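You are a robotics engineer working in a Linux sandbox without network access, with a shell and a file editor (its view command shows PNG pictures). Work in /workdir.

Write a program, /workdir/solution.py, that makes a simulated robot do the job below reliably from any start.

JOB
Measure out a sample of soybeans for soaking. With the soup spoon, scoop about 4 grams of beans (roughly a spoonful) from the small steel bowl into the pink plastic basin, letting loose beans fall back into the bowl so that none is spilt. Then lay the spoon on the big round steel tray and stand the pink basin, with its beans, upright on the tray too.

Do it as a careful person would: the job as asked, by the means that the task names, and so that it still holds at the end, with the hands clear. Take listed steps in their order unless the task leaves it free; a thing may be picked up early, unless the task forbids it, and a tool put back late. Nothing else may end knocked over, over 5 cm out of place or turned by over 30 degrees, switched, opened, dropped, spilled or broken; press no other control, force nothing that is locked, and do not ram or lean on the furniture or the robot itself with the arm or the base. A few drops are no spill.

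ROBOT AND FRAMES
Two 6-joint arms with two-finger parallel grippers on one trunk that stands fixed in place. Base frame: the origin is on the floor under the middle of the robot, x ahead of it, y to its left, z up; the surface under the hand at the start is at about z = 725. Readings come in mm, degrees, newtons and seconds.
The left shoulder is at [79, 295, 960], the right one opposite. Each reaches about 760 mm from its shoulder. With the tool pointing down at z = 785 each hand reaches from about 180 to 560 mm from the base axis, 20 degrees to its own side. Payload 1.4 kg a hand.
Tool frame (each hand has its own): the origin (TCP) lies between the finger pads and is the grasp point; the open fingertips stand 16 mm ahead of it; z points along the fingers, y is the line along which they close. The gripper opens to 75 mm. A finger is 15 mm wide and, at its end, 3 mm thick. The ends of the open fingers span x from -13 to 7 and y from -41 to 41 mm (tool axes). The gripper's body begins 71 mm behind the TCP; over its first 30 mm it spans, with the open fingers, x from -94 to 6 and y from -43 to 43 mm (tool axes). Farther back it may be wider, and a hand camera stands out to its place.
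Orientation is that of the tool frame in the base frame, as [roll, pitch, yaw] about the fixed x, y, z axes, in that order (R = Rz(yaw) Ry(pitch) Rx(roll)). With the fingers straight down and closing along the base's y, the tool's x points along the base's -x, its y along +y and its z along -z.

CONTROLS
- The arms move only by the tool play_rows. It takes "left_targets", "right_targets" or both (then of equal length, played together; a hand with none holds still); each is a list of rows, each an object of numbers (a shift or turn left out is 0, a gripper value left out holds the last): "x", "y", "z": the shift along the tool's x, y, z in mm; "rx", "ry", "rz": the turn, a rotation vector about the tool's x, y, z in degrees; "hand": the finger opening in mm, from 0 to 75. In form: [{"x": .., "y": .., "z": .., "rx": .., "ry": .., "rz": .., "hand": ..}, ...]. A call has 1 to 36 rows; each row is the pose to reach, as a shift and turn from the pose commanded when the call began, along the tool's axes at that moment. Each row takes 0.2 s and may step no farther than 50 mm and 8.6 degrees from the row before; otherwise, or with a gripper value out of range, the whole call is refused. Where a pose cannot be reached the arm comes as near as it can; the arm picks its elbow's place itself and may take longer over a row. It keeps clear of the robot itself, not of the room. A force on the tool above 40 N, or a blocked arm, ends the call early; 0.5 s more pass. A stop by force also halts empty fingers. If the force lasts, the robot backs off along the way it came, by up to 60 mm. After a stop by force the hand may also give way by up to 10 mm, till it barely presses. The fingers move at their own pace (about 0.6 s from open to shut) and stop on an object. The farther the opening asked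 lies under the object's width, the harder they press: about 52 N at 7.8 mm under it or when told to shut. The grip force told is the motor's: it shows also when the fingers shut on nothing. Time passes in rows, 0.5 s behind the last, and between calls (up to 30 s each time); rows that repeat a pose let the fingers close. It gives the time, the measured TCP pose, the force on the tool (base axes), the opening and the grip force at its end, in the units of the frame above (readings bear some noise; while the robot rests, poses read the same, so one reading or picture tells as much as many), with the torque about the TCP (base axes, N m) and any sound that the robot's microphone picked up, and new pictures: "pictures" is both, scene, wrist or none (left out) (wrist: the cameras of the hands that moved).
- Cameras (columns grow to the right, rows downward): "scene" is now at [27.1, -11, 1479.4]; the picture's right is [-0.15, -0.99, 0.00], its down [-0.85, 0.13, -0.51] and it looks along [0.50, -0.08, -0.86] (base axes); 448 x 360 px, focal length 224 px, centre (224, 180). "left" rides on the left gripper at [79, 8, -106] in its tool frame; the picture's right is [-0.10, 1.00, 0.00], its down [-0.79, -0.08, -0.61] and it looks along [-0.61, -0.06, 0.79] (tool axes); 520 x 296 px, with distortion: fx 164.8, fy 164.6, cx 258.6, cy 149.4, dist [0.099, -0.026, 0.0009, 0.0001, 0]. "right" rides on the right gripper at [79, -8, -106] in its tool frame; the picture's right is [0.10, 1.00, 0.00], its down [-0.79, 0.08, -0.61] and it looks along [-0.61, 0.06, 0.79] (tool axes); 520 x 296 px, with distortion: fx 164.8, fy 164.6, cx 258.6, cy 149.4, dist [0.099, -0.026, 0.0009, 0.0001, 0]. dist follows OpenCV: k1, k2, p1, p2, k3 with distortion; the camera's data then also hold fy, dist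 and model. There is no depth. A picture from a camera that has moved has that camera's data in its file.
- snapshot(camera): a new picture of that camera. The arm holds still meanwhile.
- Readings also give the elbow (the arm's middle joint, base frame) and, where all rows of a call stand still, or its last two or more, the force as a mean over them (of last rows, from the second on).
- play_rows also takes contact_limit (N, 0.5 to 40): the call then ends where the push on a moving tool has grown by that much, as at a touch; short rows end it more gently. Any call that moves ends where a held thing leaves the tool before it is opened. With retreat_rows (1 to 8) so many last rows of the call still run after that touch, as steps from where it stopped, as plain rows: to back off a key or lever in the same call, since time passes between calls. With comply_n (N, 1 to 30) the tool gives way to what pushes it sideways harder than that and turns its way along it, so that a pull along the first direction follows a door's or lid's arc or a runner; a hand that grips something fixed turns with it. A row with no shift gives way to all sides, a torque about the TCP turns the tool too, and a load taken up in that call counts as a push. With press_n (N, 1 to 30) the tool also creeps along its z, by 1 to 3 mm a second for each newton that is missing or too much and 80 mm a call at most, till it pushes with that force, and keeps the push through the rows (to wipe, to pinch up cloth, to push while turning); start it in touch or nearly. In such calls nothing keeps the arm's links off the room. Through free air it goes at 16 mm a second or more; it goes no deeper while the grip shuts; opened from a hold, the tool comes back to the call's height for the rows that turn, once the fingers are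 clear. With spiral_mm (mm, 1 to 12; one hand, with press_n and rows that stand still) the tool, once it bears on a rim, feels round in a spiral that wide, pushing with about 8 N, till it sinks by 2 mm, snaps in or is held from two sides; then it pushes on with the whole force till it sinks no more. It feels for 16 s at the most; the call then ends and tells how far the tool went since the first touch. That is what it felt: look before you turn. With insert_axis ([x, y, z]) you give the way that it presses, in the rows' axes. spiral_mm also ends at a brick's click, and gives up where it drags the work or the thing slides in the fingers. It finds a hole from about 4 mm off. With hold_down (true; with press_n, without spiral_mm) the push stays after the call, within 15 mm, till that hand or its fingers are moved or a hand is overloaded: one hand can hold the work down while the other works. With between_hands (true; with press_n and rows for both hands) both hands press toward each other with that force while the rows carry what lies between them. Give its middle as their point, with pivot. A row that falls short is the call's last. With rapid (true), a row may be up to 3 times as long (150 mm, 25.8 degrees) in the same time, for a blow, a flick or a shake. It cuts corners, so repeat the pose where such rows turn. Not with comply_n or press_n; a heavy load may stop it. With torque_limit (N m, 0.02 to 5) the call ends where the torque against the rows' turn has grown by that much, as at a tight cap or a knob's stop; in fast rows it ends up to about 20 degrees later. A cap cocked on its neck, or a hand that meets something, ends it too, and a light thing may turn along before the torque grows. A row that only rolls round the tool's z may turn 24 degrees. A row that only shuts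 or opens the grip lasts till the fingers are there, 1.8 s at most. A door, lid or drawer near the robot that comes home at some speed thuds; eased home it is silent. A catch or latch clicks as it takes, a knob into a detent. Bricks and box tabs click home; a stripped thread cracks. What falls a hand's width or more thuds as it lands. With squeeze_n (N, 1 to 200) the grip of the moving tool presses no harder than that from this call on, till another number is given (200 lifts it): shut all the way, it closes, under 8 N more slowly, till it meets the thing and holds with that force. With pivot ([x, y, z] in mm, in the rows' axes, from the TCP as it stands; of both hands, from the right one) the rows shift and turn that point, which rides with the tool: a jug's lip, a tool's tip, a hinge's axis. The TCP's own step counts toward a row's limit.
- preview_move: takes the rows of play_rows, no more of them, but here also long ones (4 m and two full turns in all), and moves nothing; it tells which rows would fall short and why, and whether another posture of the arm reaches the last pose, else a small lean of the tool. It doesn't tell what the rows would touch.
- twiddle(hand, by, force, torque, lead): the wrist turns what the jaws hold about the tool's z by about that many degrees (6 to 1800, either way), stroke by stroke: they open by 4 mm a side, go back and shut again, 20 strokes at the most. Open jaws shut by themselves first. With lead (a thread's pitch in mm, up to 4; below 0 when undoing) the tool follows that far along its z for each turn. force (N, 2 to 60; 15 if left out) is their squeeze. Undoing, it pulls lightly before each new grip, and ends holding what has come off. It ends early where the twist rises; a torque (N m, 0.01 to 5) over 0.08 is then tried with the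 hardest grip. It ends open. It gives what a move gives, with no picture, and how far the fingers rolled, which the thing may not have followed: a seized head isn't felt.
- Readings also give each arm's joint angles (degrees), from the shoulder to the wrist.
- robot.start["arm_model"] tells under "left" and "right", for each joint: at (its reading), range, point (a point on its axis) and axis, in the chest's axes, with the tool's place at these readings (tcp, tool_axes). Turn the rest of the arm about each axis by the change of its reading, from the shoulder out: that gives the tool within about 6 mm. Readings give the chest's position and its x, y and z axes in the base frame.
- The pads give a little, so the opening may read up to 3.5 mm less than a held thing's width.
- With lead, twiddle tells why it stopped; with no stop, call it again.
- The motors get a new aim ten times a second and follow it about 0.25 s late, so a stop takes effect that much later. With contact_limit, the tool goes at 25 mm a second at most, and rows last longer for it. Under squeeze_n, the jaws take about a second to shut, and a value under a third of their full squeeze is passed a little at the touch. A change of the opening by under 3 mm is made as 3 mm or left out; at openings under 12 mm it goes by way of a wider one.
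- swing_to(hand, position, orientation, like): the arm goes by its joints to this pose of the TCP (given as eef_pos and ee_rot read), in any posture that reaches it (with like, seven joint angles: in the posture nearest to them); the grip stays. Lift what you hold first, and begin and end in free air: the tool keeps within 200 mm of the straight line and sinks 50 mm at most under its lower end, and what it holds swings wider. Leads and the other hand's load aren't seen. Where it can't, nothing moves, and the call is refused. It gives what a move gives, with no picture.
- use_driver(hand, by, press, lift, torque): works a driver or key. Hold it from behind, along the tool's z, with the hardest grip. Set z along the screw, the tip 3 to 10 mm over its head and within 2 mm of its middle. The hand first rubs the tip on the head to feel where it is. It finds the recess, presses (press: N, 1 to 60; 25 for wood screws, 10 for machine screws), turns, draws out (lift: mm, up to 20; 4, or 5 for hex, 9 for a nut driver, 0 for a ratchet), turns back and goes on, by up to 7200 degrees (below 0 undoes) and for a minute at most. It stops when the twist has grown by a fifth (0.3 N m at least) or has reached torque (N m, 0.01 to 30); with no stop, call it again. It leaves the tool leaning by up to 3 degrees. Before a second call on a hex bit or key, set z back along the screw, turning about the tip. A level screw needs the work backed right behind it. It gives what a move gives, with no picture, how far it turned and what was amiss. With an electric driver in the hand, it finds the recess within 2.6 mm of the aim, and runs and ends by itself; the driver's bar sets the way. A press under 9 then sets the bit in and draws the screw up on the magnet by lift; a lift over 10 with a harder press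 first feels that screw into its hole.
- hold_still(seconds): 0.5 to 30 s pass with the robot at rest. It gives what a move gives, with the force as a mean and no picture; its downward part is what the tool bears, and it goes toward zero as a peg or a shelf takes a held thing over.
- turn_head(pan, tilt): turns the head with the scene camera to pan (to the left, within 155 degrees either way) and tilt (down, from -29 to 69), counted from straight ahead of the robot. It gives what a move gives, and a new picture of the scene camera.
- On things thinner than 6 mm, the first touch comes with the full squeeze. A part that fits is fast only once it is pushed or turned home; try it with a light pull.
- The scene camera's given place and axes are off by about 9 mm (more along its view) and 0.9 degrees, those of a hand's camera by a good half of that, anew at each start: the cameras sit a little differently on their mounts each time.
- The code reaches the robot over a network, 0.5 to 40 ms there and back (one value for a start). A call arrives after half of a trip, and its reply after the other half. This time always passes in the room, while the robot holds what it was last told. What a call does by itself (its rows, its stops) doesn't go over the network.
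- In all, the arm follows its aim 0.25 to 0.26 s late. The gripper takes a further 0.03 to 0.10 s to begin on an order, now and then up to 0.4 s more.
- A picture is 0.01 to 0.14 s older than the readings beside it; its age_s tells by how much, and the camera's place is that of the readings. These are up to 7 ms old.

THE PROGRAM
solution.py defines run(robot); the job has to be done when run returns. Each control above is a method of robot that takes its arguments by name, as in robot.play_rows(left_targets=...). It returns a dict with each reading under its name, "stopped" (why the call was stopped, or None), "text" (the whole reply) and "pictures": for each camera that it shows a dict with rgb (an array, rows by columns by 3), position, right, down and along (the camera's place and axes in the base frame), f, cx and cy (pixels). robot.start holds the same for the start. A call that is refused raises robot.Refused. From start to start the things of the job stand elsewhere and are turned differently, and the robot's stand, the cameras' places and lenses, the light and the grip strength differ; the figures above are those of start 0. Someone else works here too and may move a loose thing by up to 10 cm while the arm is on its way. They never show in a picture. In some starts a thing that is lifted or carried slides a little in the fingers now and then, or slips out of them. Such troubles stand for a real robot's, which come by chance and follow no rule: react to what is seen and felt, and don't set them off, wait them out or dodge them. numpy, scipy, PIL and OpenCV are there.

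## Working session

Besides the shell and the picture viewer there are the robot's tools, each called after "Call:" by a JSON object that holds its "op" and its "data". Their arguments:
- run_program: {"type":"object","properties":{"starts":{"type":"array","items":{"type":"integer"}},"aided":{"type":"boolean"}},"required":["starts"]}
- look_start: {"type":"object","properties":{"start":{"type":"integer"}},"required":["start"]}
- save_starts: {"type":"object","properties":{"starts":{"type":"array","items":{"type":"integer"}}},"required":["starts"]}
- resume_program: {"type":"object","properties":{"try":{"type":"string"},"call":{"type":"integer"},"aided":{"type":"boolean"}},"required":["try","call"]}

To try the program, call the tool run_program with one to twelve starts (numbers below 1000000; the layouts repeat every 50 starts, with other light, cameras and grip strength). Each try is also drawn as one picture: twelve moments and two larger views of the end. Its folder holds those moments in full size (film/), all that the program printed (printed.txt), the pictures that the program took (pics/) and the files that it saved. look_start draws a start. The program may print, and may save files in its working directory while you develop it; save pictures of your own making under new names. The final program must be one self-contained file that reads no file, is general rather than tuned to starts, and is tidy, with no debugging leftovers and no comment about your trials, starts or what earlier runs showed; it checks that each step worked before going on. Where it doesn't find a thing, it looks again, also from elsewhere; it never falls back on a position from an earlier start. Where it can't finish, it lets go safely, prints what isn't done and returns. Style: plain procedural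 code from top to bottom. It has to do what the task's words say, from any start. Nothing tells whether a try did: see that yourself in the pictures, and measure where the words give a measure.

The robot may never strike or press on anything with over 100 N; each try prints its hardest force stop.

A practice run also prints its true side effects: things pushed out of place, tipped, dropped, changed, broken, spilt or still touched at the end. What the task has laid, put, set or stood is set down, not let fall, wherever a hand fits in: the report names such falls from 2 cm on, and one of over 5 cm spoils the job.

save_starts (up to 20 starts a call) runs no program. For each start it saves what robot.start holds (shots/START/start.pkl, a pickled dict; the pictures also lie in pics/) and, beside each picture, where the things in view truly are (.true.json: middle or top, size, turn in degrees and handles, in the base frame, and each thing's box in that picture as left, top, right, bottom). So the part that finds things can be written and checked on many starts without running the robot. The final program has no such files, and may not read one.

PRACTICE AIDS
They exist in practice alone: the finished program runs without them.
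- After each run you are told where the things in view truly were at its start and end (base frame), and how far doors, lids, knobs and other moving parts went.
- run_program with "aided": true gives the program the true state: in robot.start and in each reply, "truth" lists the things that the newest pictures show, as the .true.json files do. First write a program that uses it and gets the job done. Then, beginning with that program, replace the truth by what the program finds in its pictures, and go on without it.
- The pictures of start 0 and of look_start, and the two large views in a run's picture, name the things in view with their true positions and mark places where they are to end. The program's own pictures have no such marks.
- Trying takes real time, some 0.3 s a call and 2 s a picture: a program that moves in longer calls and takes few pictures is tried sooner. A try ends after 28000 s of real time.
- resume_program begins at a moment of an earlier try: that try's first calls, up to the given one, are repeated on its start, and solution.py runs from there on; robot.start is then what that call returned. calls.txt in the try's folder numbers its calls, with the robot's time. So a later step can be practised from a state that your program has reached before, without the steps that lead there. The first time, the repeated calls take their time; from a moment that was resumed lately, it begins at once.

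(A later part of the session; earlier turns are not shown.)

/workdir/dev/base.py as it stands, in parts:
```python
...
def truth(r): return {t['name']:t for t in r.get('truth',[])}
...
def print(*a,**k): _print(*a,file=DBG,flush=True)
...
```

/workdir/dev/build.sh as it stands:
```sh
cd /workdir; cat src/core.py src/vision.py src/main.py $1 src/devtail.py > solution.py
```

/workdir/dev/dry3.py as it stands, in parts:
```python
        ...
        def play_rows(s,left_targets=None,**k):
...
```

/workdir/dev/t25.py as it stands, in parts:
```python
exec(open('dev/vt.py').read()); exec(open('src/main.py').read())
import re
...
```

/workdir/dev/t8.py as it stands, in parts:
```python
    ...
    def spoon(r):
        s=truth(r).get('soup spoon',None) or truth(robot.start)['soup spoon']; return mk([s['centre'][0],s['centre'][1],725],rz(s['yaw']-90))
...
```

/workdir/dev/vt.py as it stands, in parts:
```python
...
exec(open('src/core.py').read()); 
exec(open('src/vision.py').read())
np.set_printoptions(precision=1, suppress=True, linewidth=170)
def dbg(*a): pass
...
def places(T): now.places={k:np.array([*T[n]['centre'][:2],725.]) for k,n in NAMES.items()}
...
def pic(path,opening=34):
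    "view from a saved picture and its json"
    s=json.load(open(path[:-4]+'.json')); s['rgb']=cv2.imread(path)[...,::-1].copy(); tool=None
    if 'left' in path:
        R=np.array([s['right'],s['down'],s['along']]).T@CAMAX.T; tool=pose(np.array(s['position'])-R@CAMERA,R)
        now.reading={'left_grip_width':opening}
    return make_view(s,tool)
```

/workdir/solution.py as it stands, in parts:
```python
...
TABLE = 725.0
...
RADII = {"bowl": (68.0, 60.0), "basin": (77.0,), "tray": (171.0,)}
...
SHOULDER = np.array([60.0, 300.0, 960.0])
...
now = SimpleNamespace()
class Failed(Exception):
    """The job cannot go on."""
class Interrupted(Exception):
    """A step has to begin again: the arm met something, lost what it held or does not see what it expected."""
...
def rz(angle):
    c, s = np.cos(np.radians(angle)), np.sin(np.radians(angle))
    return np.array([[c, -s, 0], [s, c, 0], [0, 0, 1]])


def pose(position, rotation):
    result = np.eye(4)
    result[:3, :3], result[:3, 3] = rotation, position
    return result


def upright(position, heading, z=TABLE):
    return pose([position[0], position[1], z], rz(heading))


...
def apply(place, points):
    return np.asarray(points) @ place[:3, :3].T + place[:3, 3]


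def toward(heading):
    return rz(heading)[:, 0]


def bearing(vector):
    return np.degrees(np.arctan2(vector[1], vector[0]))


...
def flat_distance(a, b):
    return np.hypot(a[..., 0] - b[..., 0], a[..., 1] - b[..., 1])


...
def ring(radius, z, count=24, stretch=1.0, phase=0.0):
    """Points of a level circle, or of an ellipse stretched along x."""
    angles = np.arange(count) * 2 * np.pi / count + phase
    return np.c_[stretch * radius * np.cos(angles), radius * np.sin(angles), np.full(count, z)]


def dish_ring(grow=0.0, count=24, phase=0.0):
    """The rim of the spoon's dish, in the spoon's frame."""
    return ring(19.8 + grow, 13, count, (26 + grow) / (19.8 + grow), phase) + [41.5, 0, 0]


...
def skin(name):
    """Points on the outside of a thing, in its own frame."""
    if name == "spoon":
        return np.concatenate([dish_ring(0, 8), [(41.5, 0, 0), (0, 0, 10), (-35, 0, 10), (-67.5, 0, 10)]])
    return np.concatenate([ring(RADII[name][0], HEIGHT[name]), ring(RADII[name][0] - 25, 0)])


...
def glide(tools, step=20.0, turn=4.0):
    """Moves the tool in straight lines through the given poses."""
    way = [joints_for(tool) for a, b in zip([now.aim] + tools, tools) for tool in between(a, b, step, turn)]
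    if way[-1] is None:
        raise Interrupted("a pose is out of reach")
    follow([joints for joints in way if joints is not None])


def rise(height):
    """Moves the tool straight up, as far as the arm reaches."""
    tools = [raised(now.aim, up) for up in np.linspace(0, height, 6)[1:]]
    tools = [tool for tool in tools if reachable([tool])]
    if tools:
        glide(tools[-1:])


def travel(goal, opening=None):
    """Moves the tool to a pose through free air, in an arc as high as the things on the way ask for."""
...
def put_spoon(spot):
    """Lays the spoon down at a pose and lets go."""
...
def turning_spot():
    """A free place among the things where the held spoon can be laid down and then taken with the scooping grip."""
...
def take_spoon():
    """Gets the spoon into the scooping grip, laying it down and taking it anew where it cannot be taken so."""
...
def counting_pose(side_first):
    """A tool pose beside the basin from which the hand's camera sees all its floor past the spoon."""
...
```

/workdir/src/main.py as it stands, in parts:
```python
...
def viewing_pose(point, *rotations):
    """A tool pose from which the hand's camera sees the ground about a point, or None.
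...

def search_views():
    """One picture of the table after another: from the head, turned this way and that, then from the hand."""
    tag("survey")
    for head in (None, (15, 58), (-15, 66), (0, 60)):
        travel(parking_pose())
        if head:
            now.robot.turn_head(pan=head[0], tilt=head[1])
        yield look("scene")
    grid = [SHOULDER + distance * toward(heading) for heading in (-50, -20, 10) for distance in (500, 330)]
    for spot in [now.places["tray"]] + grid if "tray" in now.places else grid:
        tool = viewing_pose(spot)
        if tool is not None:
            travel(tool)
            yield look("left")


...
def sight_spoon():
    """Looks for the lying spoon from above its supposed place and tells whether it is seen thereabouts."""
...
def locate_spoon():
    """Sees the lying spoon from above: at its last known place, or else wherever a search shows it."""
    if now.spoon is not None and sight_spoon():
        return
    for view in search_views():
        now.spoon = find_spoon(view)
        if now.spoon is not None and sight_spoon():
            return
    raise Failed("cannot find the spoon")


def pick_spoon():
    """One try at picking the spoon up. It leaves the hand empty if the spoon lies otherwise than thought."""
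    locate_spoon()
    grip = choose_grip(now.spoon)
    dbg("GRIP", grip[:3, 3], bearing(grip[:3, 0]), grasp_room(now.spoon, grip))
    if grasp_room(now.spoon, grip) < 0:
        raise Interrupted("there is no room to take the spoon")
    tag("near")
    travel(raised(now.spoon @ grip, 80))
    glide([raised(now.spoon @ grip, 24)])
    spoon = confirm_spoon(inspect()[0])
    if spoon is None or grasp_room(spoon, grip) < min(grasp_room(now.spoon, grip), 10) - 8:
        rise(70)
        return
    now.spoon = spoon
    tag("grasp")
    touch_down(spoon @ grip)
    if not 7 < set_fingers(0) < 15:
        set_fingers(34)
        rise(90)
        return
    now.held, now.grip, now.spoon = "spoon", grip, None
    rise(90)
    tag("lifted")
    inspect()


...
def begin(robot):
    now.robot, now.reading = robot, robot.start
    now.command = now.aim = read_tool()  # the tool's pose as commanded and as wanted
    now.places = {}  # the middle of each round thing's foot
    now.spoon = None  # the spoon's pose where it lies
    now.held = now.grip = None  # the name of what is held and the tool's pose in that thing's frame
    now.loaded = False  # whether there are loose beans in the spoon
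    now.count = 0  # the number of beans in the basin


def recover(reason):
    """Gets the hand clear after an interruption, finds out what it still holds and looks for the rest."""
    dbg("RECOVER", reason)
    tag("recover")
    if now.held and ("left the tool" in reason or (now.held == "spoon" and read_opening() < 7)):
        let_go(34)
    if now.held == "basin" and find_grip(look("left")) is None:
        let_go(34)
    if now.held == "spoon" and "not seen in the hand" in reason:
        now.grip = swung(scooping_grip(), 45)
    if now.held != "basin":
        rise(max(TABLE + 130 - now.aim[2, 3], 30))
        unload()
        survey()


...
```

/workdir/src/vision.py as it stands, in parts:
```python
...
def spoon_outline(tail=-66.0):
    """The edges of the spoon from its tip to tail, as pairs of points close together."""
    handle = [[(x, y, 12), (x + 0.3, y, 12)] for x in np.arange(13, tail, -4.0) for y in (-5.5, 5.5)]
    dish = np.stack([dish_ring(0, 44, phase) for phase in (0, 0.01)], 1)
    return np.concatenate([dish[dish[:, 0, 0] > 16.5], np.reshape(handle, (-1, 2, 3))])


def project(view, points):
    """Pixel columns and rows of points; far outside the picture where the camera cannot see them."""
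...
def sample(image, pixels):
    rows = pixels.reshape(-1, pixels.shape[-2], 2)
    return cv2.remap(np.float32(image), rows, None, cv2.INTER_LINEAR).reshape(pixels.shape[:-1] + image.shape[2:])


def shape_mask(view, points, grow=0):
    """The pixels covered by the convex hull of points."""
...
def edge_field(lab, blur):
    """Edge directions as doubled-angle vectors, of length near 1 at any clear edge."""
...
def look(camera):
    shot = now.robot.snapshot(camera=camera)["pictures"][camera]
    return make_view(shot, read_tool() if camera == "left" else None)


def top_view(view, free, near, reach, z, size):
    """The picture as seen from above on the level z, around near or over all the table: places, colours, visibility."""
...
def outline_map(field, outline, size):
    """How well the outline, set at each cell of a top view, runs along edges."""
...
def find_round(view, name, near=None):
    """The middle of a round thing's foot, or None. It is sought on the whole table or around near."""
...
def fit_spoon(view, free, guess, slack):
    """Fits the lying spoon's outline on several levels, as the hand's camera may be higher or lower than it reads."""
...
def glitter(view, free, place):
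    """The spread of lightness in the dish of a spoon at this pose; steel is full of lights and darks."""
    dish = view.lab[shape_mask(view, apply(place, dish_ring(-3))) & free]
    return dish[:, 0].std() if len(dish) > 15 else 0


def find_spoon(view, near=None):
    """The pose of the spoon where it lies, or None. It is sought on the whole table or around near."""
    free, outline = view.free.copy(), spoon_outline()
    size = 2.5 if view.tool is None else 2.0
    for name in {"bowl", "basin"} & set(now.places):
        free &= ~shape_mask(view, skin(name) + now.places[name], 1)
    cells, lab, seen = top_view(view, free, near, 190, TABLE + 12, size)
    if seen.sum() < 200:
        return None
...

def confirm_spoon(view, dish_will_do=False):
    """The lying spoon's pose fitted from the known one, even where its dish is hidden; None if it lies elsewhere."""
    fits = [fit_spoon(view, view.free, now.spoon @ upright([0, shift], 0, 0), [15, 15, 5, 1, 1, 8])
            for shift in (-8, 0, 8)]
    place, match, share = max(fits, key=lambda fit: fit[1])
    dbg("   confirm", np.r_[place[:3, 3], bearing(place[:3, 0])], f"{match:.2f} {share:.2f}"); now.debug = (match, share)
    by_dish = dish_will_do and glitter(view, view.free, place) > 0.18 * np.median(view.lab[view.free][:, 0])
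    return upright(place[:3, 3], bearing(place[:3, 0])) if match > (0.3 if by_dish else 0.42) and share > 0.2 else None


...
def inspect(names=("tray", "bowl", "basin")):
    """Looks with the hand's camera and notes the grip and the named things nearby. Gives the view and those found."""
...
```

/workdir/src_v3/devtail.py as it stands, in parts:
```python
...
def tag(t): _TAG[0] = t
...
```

View /workdir/dev/m0.png

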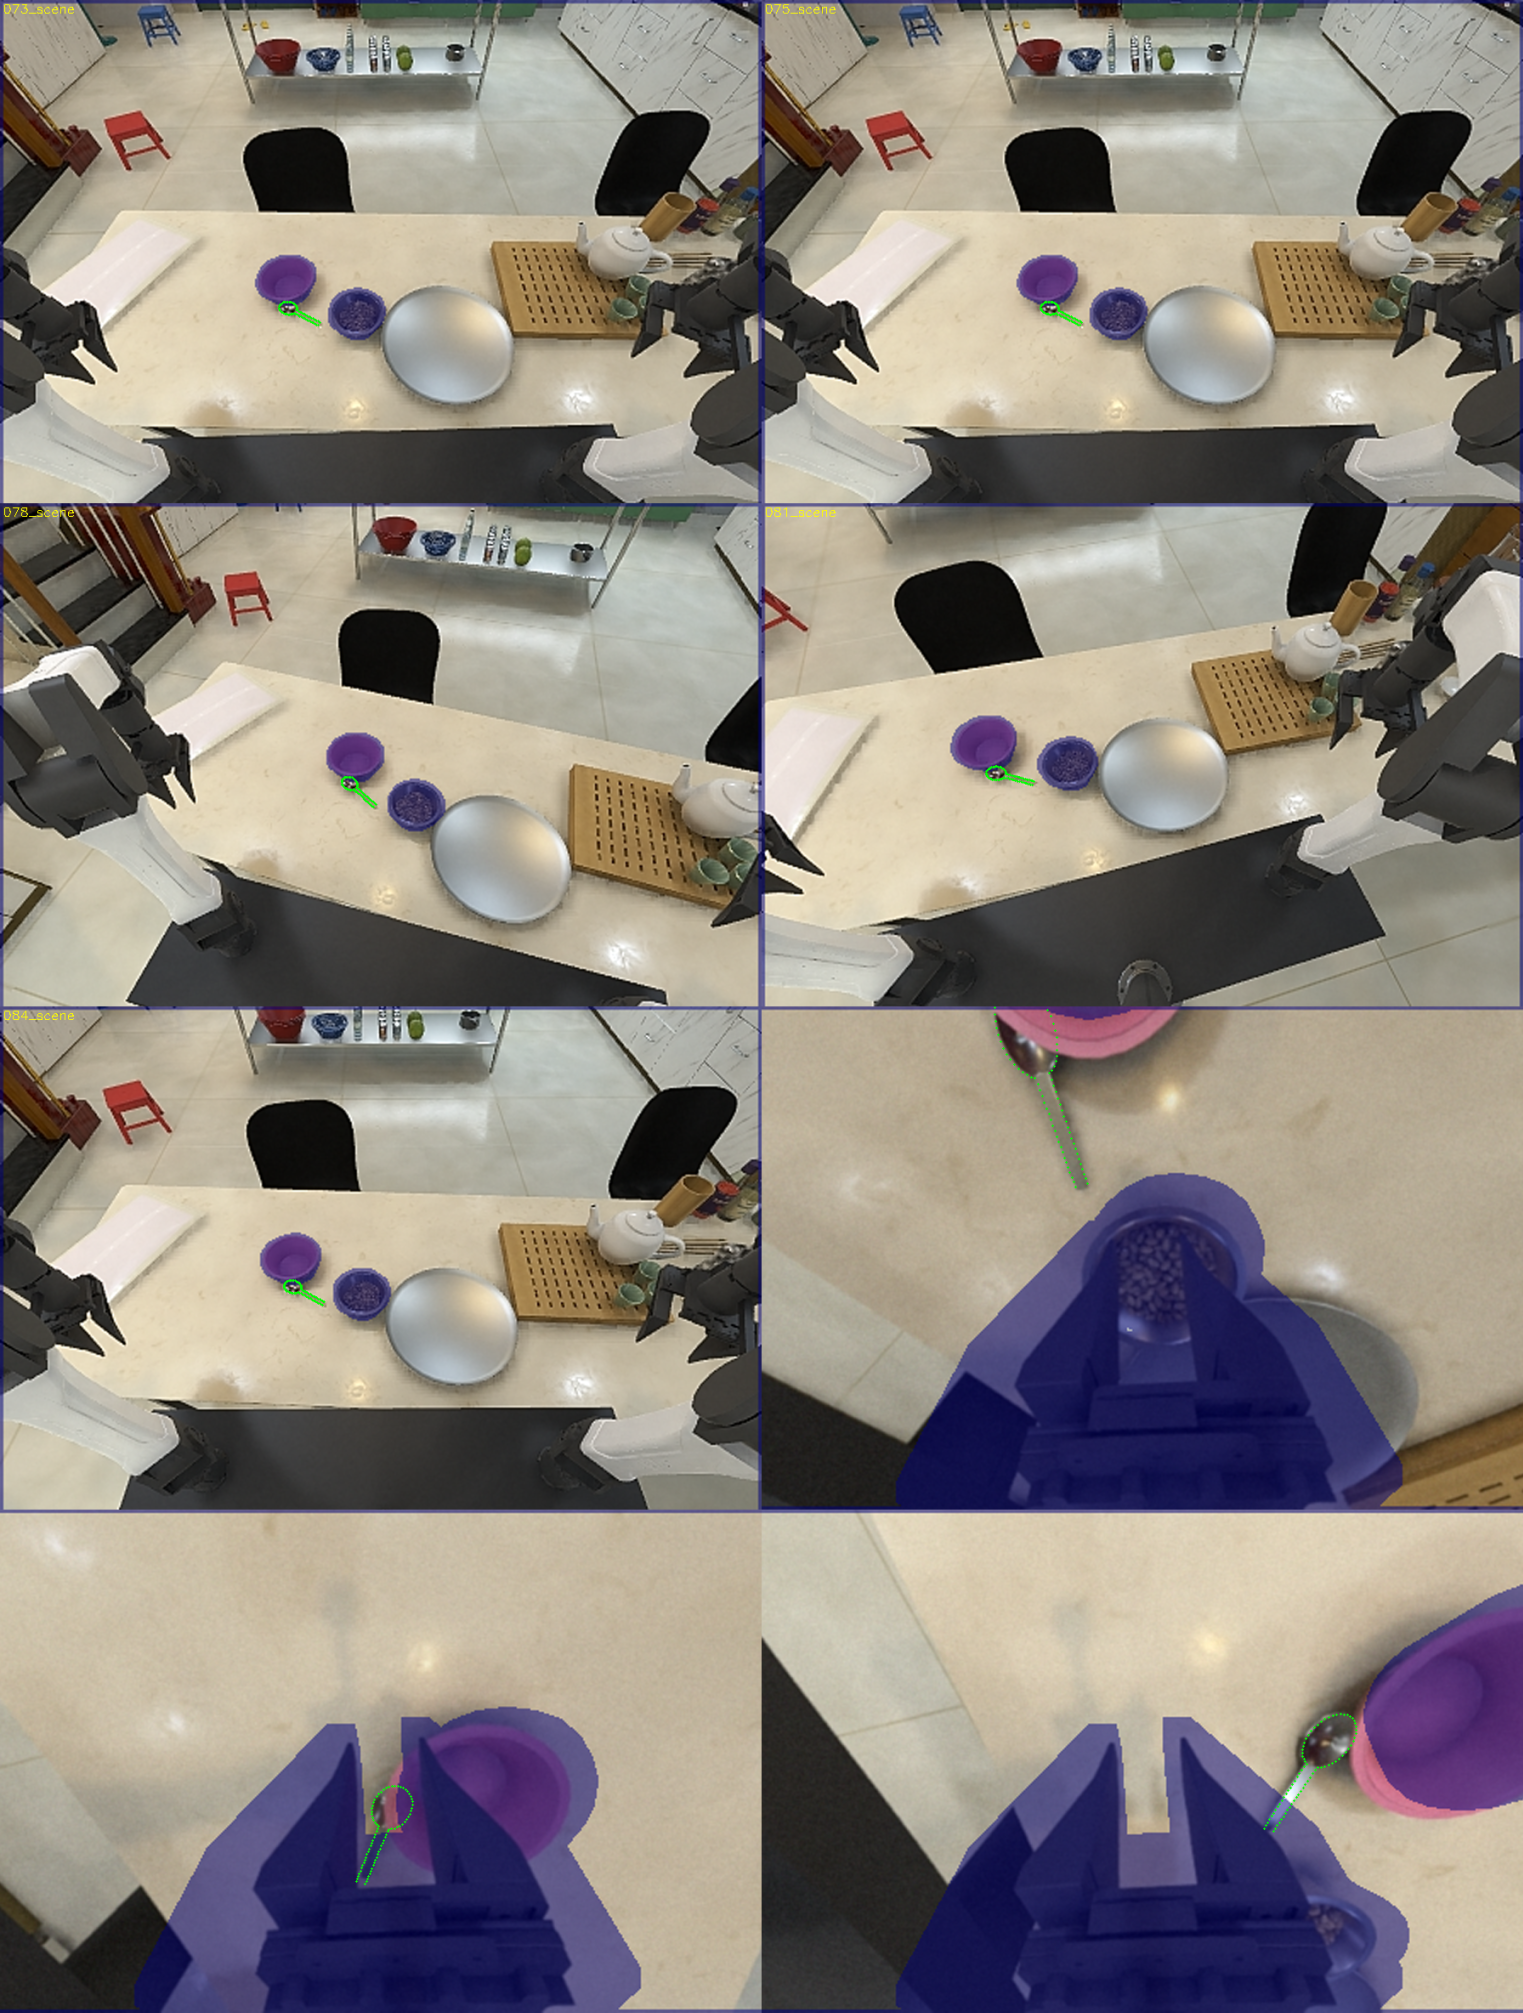

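```bash
cd /workdir; cp -r src src_v4; cp solution.py dev/solution_v4_clean.py; cp src/vision.py /tmp/vision_old.py
python3 - <<'EOF'
import re
p='src/vision.py'; s=open(p).read()
old=s[s.index("def find_spoon"):s.index("def confirm_spoon")]
new='''def ground_about(view, free, place):
    """The colours of the ground about a spoon at this pose, but for the shade under the bowl and the basin."""
    sides = [(x, y, 12) for x in (0, -15, -30) for y in (-20, 20)]
    points = apply(place, np.concatenate([np.delete(dish_ring(12, 60), range(22, 39), 0), sides]))
    pixels = project(view, points)
    usable = sample(free, pixels) > 0.99
    for name in {"bowl", "basin"} & set(now.places):
        usable &= flat_distance(points, now.places[name]) > RADII[name][0] + 15
    return sample(view.lab, pixels)[usable]


def find_spoon(view, near=None):
    """The pose of the spoon where it lies, or None. It is sought on the whole table or around near."""
    free, outline = view.free.copy(), spoon_outline()
    size = 2.5 if view.tool is None else 2.0
    for name in {"bowl", "basin"} & set(now.places):
        free &= ~shape_mask(view, skin(name) + now.places[name], 1)
    cells, lab, seen = top_view(view, free, near, 190, TABLE + 12, size)
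    if seen.sum() < 200:
        return None
    field = cv2.GaussianBlur(edge_field(lab, 0.8) * seen[..., None], (0, 0), 1.0)
    in_dish = outline[:, 0, 0] > 15
    guesses = []
    for heading in range(0, 360, 10):
        dish, handle = (outline_map(field, outline[part] @ rz(heading).T, size) for part in (in_dish, ~in_dish))
        score = np.maximum(dish, 0) * (np.maximum(handle, 0) + 0.1)
        guesses.append((score.max(), upright(cells.reshape(-1, 3)[np.argmax(score)], heading)))
    best, best_quality = None, 0.35
    for _, guess in sorted(guesses, key=lambda guess: -guess[0])[:3]:
        place, match, share = fit_spoon(view, free, guess, [100, 100, 6, 1, 1, 100])
        around = ground_about(view, free, place)
        if match > 0.45 and share > 0.55 and len(around) > 9:
            ground = np.median(around, 0)
            quality = match - 0.7 * np.percentile(np.linalg.norm(around - ground, axis=1), 80) / ground[0]
            if quality > best_quality and glitter(view, free, place) > 0.12 * ground[0]:
                best, best_quality = place, quality
    dbg("   spoon", None if best is None else np.r_[best[:3, 3], bearing(best[:3, 0])], f"{best_quality:.2f}"); now.debug = (best_quality,)
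    return None if best is None else upright(best[:3, 3], bearing(best[:3, 0]))


'''
s=s.replace(old,new); open(p,'w').write(s)

p='src/main.py'; s=open(p).read()
s=s.replace('''def search_views():
    """One picture of the table after another: from the head, turned this way and that, then from the hand."""
''','''def search_views(near=None):
    """One picture of the table after another: from the head, turned this way and that, then from the hand.

    The hand begins with the ground around the point near.
    """
''')
s=s.replace('''    grid = [SHOULDER + distance * toward(heading) for heading in (-50, -20, 10) for distance in (500, 330)]
    for spot in [now.places["tray"]] + grid if "tray" in now.places else grid:
        tool = viewing_pose(spot)
        if tool is not None:
            travel(tool)
            yield look("left")
''','''    spots = [] if near is None else [near, *(near + ring(80, 0, 5))]
    spots += [now.places["tray"]] if "tray" in now.places else []
    spots += [SHOULDER + distance * toward(heading) for heading in (-50, -20, 10) for distance in (500, 330)]
    for spot in spots:
        tool = viewing_pose(spot)
        if tool is not None:
            travel(tool)
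            yield inspect(list(now.places))[0]
''')
s=s.replace('''    if now.spoon is not None and sight_spoon():
        return
    for view in search_views():
        now.spoon = find_spoon(view)
        if now.spoon is not None and sight_spoon():
            return
    raise Failed("cannot find the spoon")
''','''    if now.spoon is not None:
        now.last_known = now.spoon[:3, 3]
        if sight_spoon():
            return
    for view in search_views(now.last_known):
        for near in [None] if now.last_known is None else [now.last_known, None]:
            now.spoon = find_spoon(view, near)
            if now.spoon is not None and sight_spoon():
                return
    raise Failed("cannot find the spoon")


def draw_out(spoon):
    """Draws the held spoon sideways from a pose where it lies under the rim of the bowl or the basin."""
    points = apply(spoon, skin("spoon"))
    for name in ("bowl", "basin"):
        centre = now.places[name]
        nearest = points[np.argmin(flat_distance(points, centre))]
        overlap = RADII[name][0] + 8 - flat_distance(nearest, centre)
        if overlap > 0:
            dbg("DRAW", name, overlap)
            shift = overlap * toward(bearing(nearest - centre)) + [0, 0, 16]
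            glide([pose(now.aim[:3, 3] + shift, now.aim[:3, :3])], step=8)
''')
s=s.replace('''    now.held, now.grip, now.spoon = "spoon", grip, None
    rise(90)
''','''    now.held, now.grip, now.spoon = "spoon", grip, None
    draw_out(spoon)
    rise(90)
''')
s=s.replace('''    now.spoon = None  # the spoon's pose where it lies
''','''    now.spoon = None  # the spoon's pose where it lies
    now.last_known = None  # the point where the spoon last lay or left the hand
''')
s=s.replace('''    tag("recover")
    if now.held and''','''    tag("recover")
    if now.held == "spoon":
        now.last_known = now.aim[:3, 3]
    if now.held and''')
open(p,'w').write(s)
EOF
cat > dev/t40.py <<'EOF'
exec(open('dev/vt.py').read())
d='runs/033_start1031/pics/'
v=pic(d+'073_scene.png'); now.places={}
now.places={n:find_round(v,n) for n in('tray','bowl','basin')}; print(now.places)
for f in ['073_scene','075_scene','078_scene','081_scene','084_scene','094_left','099_left','102_left']:
    v=pic(d+f+'.png')
    if 'left' in f:
        for n in now.places:
            if flat_distance(now.places[n],v.position)<235:
                c=find_round(v,n,now.places[n])
                if c is not None: now.places[n]=c
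    for near in (None,np.array([470,170,800.])):
        r=find_spoon(v,near); print(f,near,None if r is None else (r[:3,3],bearing(r[:3,0])),now.debug)
EOF
python3 -W ignore dev/t40.py
```

```text
{'tray': array([ 429.4, -179.9,  725. ]), 'bowl': array([489.3,  52.7, 725. ]), 'basin': array([613.4, 254.3, 725. ])}
073_scene None None (0.35,)
073_scene [470. 170. 800.] None (0.35,)
075_scene None None (0.35,)
075_scene [470. 170. 800.] None (0.35,)
078_scene None None (0.35,)
078_scene [470. 170. 800.] (array([516.3, 215.6, 725. ]), np.float64(59.081916284204645)) (np.float32(0.4325259),)
081_scene None None (0.35,)
081_scene [470. 170. 800.] (array([513. , 208.3, 725. ]), np.float64(59.08438406179478)) (np.float32(0.50146216),)
084_scene None (array([ 428.9, -431.6,  725. ]), np.float64(-98.16875662301355)) (np.float32(0.3652323),)
084_scene [470. 170. 800.] (array([516. , 211.7, 725. ]), np.float64(58.89790605028568)) (np.float32(0.48369792),)
094_left None None (0.35,)
094_left [470. 170. 800.] None (0.35,)
099_left None None (0.35,)
099_left [470. 170. 800.] None (0.35,)
102_left None (array([503. , 207.1, 725. ]), np.float64(52.95674069936385)) (np.float32(0.53271085),)
102_left [470. 170. 800.] (array([503. , 207.1, 725. ]), np.float64(52.95674069936385)) (np.float32(0.53271085),)
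```

```bash
cd /workdir; python3 - <<'EOF'
p='src/vision.py'; s=open(p).read()
s=s.replace('''        score = np.maximum(dish, 0) * (np.maximum(handle, 0) + 0.1)
''','''        score = np.maximum(dish, 0) * (np.maximum(handle, 0) + 0.1) * (flat_distance(cells, SHOULDER) < 720)
''')
open(p,'w').write(s)
EOF
cat > dev/drop.py <<'EOF'


# practice only: let the spoon go at a random row on its way to the basin, again and again, to test the recovery
_play = play; _st = dict(armed=False, n=0, rng=None)
def play(commands, opening=None):
    if _st["armed"]:
        _st["armed"] = False
        commands = list(commands) + [commands[-1]] * 3
        k = int(_st["rng"].integers(int(0.3 * len(commands)), len(commands) - 1)); commands = commands[:k + 2][:36]
        rows = []
        for j, command in enumerate(commands):
            change = np.linalg.inv(now.command) @ command
            numbers = [*change[:3, 3], *Rotation.from_matrix(change[:3, :3]).as_rotvec(degrees=True)]
            rows.append(dict(zip(("x", "y", "z", "rx", "ry", "rz"), map(float, numbers))))
            if j >= len(commands) - 2: rows[-1]["hand"] = 22.0
        now.reading = now.robot.play_rows(left_targets=rows)
        now.command = now.aim = command
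        dbg("INJECT", _st["n"], k, now.aim[:3, 3])
        raise Interrupted("the held thing left the tool")
    return _play(commands, opening)
def measure_out():
    if _st["rng"] is None: _st["rng"] = np.random.default_rng(int(abs(now.places["bowl"][0] * 1000)))
    if _st["n"]:
        s = now.robot.truth.get("soup spoon"); dbg("LANDED", _st["n"], s, {n: np.round(np.array(s["centre"]) - now.places[n]).tolist() for n in ("basin", "bowl")})
    take_spoon()
    dbg("TAKEN", _st["n"])
    if _st["n"] < 5:
        _st["n"] += 1; _st["armed"] = True; tag("drop")
        travel(counting_pose(-1))
    put_spoon(turning_spot())
    raise Failed("end of the drop test")
EOF
sh dev/build.sh dev/drop.py; python3 -c "compile(open('solution.py').read(),'s','exec')"
```

```text
(no output)
```

Call:
{"op": "run_program", "data": {"starts": [331,335,336,337,339,340,341,343,344,345], "aided": true}}

```text
start 331: the program ran to its end; ended at 337 s after 203 calls; force stops 0; side effects: none; picture: runs/034_start331/film.png
truly, at the start (base frame, mm): soup spoon middle [269.0, 145.0, 731.0], turned 98.0 degrees; steel bowl middle [470.0, 50.0, 755.0], turned 90.0 degrees; plastic basin middle [592.0, 250.0, 751.0], turned -163.0 degrees; round tray middle [410.0, -178.0, 735.0], turned 90.0 degrees
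truly, at the end (base frame, mm): soup spoon middle [489.0, 260.0, 731.0], turned 165.0 degrees; steel bowl middle [470.0, 50.0, 755.0], turned 90.0 degrees; plastic basin middle [593.0, 248.0, 751.0], turned -163.0 degrees; round tray middle [410.0, -178.0, 735.0], turned 90.0 degrees; tea cup middle [452.0, -619.0, 781.0], turned 90.0 degrees; tea cup middle [458.0, -695.0, 781.0], turned 90.0 degrees; tea tray middle [565.0, -550.0, 742.0], turned 87.0 degrees; tea cup middle [523.0, -698.0, 781.0], turned 90.0 degrees
Not done: measuring out the beans, laying the spoon on the tray, standing the basin on the tray, checking the tray (there is no room to take the spoon).

start 335: the program ran to its end; ended at 370 s after 252 calls; force stops 0; side effects: none; picture: runs/034_start335/film.png
truly, at the start (base frame, mm): soup spoon middle [361.0, 135.0, 731.0], turned 69.0 degrees; steel bowl middle [520.0, 50.0, 755.0], turned 90.0 degrees; plastic basin middle [662.0, 280.0, 751.0], turned 130.0 degrees; round tray middle [460.0, -178.0, 735.0], turned 90.0 degrees
truly, at the end (base frame, mm): soup spoon middle [542.0, 263.0, 731.0], turned -133.0 degrees; steel bowl middle [520.0, 50.0, 755.0], turned 90.0 degrees; plastic basin middle [662.0, 280.0, 751.0], turned 130.0 degrees; round tray middle [460.0, -178.0, 735.0], turned 90.0 degrees; tea cup middle [501.0, -619.0, 781.0], turned 90.0 degrees; tea cup middle [508.0, -695.0, 781.0], turned 90.0 degrees
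Not done: measuring out the beans, laying the spoon on the tray, standing the basin on the tray, checking the tray (the spoon cannot be taken for scooping).

start 336: the program ran to its end; ended at 300 s after 212 calls; force stops 0; side effects: none; picture: runs/034_start336/film.png
truly, at the start (base frame, mm): soup spoon middle [292.0, 347.0, 731.0], turned -5.0 degrees; steel bowl middle [342.0, 140.0, 755.0], turned 168.0 degrees; plastic basin middle [573.0, 187.0, 751.0], turned 88.0 degrees; round tray middle [332.0, -142.0, 735.0], turned -179.0 degrees
truly, at the end (base frame, mm): soup spoon middle [266.0, 434.0, 731.0], turned -58.0 degrees; steel bowl middle [342.0, 140.0, 755.0], turned 168.0 degrees; plastic basin middle [573.0, 187.0, 751.0], turned 88.0 degrees; round tray middle [332.0, -142.0, 735.0], turned -179.0 degrees; tea cup middle [402.0, -619.0, 781.0], turned 90.0 degrees; tea cup middle [408.0, -695.0, 781.0], turned 90.0 degrees; tea tray middle [515.0, -550.0, 742.0], turned 87.0 degrees; tea cup middle [473.0, -698.0, 781.0], turned 90.0 degrees; teapot lid middle [568.0, -666.0, 888.0], turned -120.0 degrees; teapot middle [570.0, -663.0, 818.0], turned -120.0 degrees
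Not done: measuring out the beans, laying the spoon on the tray, standing the basin on the tray, checking the tray (end of the drop test).

start 337: the program ran to its end; ended at 322 s after 217 calls; force stops 0; side effects: none; picture: runs/034_start337/film.png
truly, at the start (base frame, mm): soup spoon middle [369.0, 290.0, 731.0], turned 132.0 degrees; steel bowl middle [470.0, 50.0, 755.0], turned 90.0 degrees; plastic basin middle [627.0, 242.0, 751.0], turned 165.0 degrees; round tray middle [410.0, -178.0, 735.0], turned 90.0 degrees
truly, at the end (base frame, mm): soup spoon middle [502.0, 244.0, 731.0], turned -109.0 degrees; steel bowl middle [470.0, 50.0, 755.0], turned 90.0 degrees; plastic basin middle [627.0, 242.0, 751.0], turned 165.0 degrees; round tray middle [410.0, -178.0, 735.0], turned 90.0 degrees; tea cup middle [451.0, -619.0, 781.0], turned 90.0 degrees; tea cup middle [458.0, -695.0, 781.0], turned 90.0 degrees; tea tray middle [565.0, -550.0, 742.0], turned 87.0 degrees; tea cup middle [522.0, -698.0, 781.0], turned 90.0 degrees
Not done: measuring out the beans, laying the spoon on the tray, standing the basin on the tray, checking the tray (there is no room to take the spoon).

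start 339: the program ran to its end; ended at 201 s after 110 calls; force stops 0; side effects: none; picture: runs/034_start339/film.png
truly, at the start (base frame, mm): soup spoon middle [226.0, 93.0, 731.0], turned 37.0 degrees; steel bowl middle [504.0, 99.0, 755.0], turned -113.0 degrees; plastic basin middle [461.0, 315.0, 751.0], turned -83.0 degrees; round tray middle [360.0, -178.0, 735.0], turned 90.0 degrees
truly, at the end (base frame, mm): soup spoon middle [459.0, 186.0, 731.0], turned -117.0 degrees; steel bowl middle [504.0, 99.0, 755.0], turned -113.0 degrees; plastic basin middle [461.0, 315.0, 751.0], turned -83.0 degrees; round tray middle [360.0, -178.0, 735.0], turned 90.0 degrees; tea cup middle [401.0, -619.0, 781.0], turned 90.0 degrees; tea cup middle [408.0, -695.0, 781.0], turned 90.0 degrees; tea tray middle [515.0, -550.0, 742.0], turned 87.0 degrees; tea cup middle [472.0, -698.0, 781.0], turned 90.0 degrees; teapot lid middle [568.0, -666.0, 888.0], turned -120.0 degrees; teapot middle [569.0, -663.0, 818.0], turned -120.0 degrees
Not done: measuring out the beans, laying the spoon on the tray, standing the basin on the tray, checking the tray (there is no room to take the spoon).

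start 340: the program ran to its end; ended at 227 s after 128 calls; force stops 0; side effects: none; picture: runs/034_start340/film.png
truly, at the start (base frame, mm): soup spoon middle [313.0, 213.0, 731.0], turned -39.0 degrees; steel bowl middle [470.0, 100.0, 755.0], turned 90.0 degrees; plastic basin middle [582.0, 271.0, 751.0], turned -38.0 degrees; round tray middle [410.0, -128.0, 735.0], turned 90.0 degrees
truly, at the end (base frame, mm): soup spoon middle [512.0, 188.0, 731.0], turned -167.0 degrees; steel bowl middle [470.0, 100.0, 755.0], turned 90.0 degrees; plastic basin middle [582.0, 271.0, 751.0], turned -38.0 degrees; round tray middle [410.0, -128.0, 735.0], turned 90.0 degrees; tea cup middle [452.0, -569.0, 781.0], turned 90.0 degrees; tea cup middle [458.0, -645.0, 781.0], turned 90.0 degrees; tea cup middle [523.0, -648.0, 781.0], turned 90.0 degrees; tea tray middle [565.0, -500.0, 742.0], turned 87.0 degrees; teapot lid middle [618.0, -616.0, 888.0], turned -120.0 degrees
Not done: measuring out the beans, laying the spoon on the tray, standing the basin on the tray, checking the tray (there is no room to take the spoon).

start 341: the program ran to its end; ended at 194 s after 135 calls; force stops 0; side effects: none; picture: runs/034_start341/film.png
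truly, at the start (base frame, mm): soup spoon middle [267.0, 366.0, 731.0], turned 44.0 degrees; steel bowl middle [420.0, 50.0, 755.0], turned 90.0 degrees; plastic basin middle [529.0, 267.0, 751.0], turned 10.0 degrees; round tray middle [360.0, -178.0, 735.0], turned 90.0 degrees
truly, at the end (base frame, mm): soup spoon middle [444.0, 163.0, 731.0], turned 177.0 degrees; steel bowl middle [420.0, 50.0, 755.0], turned 90.0 degrees; plastic basin middle [581.0, 265.0, 751.0], turned 8.0 degrees; round tray middle [360.0, -178.0, 735.0], turned 90.0 degrees; tea cup middle [401.0, -619.0, 781.0], turned 90.0 degrees; tea cup middle [408.0, -695.0, 781.0], turned 90.0 degrees; tea tray middle [515.0, -550.0, 742.0], turned 87.0 degrees; tea cup middle [472.0, -698.0, 781.0], turned 90.0 degrees; teapot lid middle [568.0, -666.0, 888.0], turned -120.0 degrees; teapot middle [569.0, -663.0, 818.0], turned -120.0 degrees
Not done: measuring out the beans, laying the spoon on the tray, standing the basin on the tray, checking the tray (the spoon cannot be taken for scooping).

start 343: the program ran to its end; ended at 212 s after 102 calls; force stops 0; side effects: none; picture: runs/034_start343/film.png
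truly, at the start (base frame, mm): soup spoon middle [282.0, 217.0, 731.0], turned 59.0 degrees; steel bowl middle [470.0, 100.0, 755.0], turned 90.0 degrees; plastic basin middle [592.0, 303.0, 751.0], turned -91.0 degrees; round tray middle [410.0, -128.0, 735.0], turned 90.0 degrees
truly, at the end (base frame, mm): soup spoon middle [495.0, 328.0, 731.0], turned 165.0 degrees; steel bowl middle [470.0, 100.0, 755.0], turned 90.0 degrees; plastic basin middle [592.0, 303.0, 751.0], turned -91.0 degrees; round tray middle [410.0, -128.0, 735.0], turned 90.0 degrees; tea cup middle [452.0, -569.0, 781.0], turned 90.0 degrees; tea cup middle [458.0, -645.0, 781.0], turned 90.0 degrees; tea cup middle [523.0, -648.0, 781.0], turned 90.0 degrees; tea tray middle [565.0, -500.0, 742.0], turned 87.0 degrees; teapot lid middle [618.0, -616.0, 888.0], turned -120.0 degrees
Not done: measuring out the beans, laying the spoon on the tray, standing the basin on the tray, checking the tray (there is no room to take the spoon).

start 344: the program ran to its end; ended at 154 s after 103 calls; force stops 0; side effects: none; picture: runs/034_start344/film.png
truly, at the start (base frame, mm): soup spoon middle [376.0, 235.0, 731.0], turned -25.0 degrees; steel bowl middle [363.0, 29.0, 755.0], turned 91.0 degrees; plastic basin middle [538.0, 168.0, 751.0], turned -77.0 degrees; round tray middle [410.0, -228.0, 735.0], turned 90.0 degrees
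truly, at the end (base frame, mm): soup spoon middle [421.0, 241.0, 731.0], turned -94.0 degrees; steel bowl middle [363.0, 29.0, 755.0], turned 91.0 degrees; plastic basin middle [538.0, 168.0, 751.0], turned -77.0 degrees; round tray middle [410.0, -228.0, 735.0], turned 90.0 degrees; tea cup middle [451.0, -669.0, 781.0], turned 90.0 degrees; tea cup middle [458.0, -745.0, 781.0], turned 90.0 degrees; tea tray middle [565.0, -600.0, 742.0], turned 87.0 degrees
Not done: measuring out the beans, laying the spoon on the tray, standing the basin on the tray, checking the tray (there is no room to take the spoon).

start 345: the program ran to its end; ended at 241 s after 157 calls; force stops 0; side effects: spoon was dropped, not set down; picture: runs/034_start345/film.png
truly, at the start (base frame, mm): soup spoon middle [308.0, 322.0, 731.0], turned 80.0 degrees; steel bowl middle [420.0, 50.0, 755.0], turned 90.0 degrees; plastic basin middle [561.0, 248.0, 751.0], turned 50.0 degrees; round tray middle [360.0, -178.0, 735.0], turned 90.0 degrees
truly, at the end (base frame, mm): soup spoon middle [464.0, 259.0, 731.0], turned -177.0 degrees; steel bowl middle [420.0, 50.0, 755.0], turned 90.0 degrees; plastic basin middle [561.0, 248.0, 751.0], turned 50.0 degrees; round tray middle [360.0, -178.0, 735.0], turned 90.0 degrees; tea cup middle [401.0, -619.0, 781.0], turned 90.0 degrees; tea cup middle [408.0, -695.0, 781.0], turned 90.0 degrees; tea tray middle [515.0, -550.0, 742.0], turned 87.0 degrees; tea cup middle [472.0, -698.0, 781.0], turned 90.0 degrees; teapot lid middle [568.0, -666.0, 888.0], turned -120.0 degrees; teapot middle [569.0, -663.0, 818.0], turned -120.0 degrees
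Not done: measuring out the beans, laying the spoon on the tray, standing the basin on the tray, checking the tray (there is no room to take the spoon).
```

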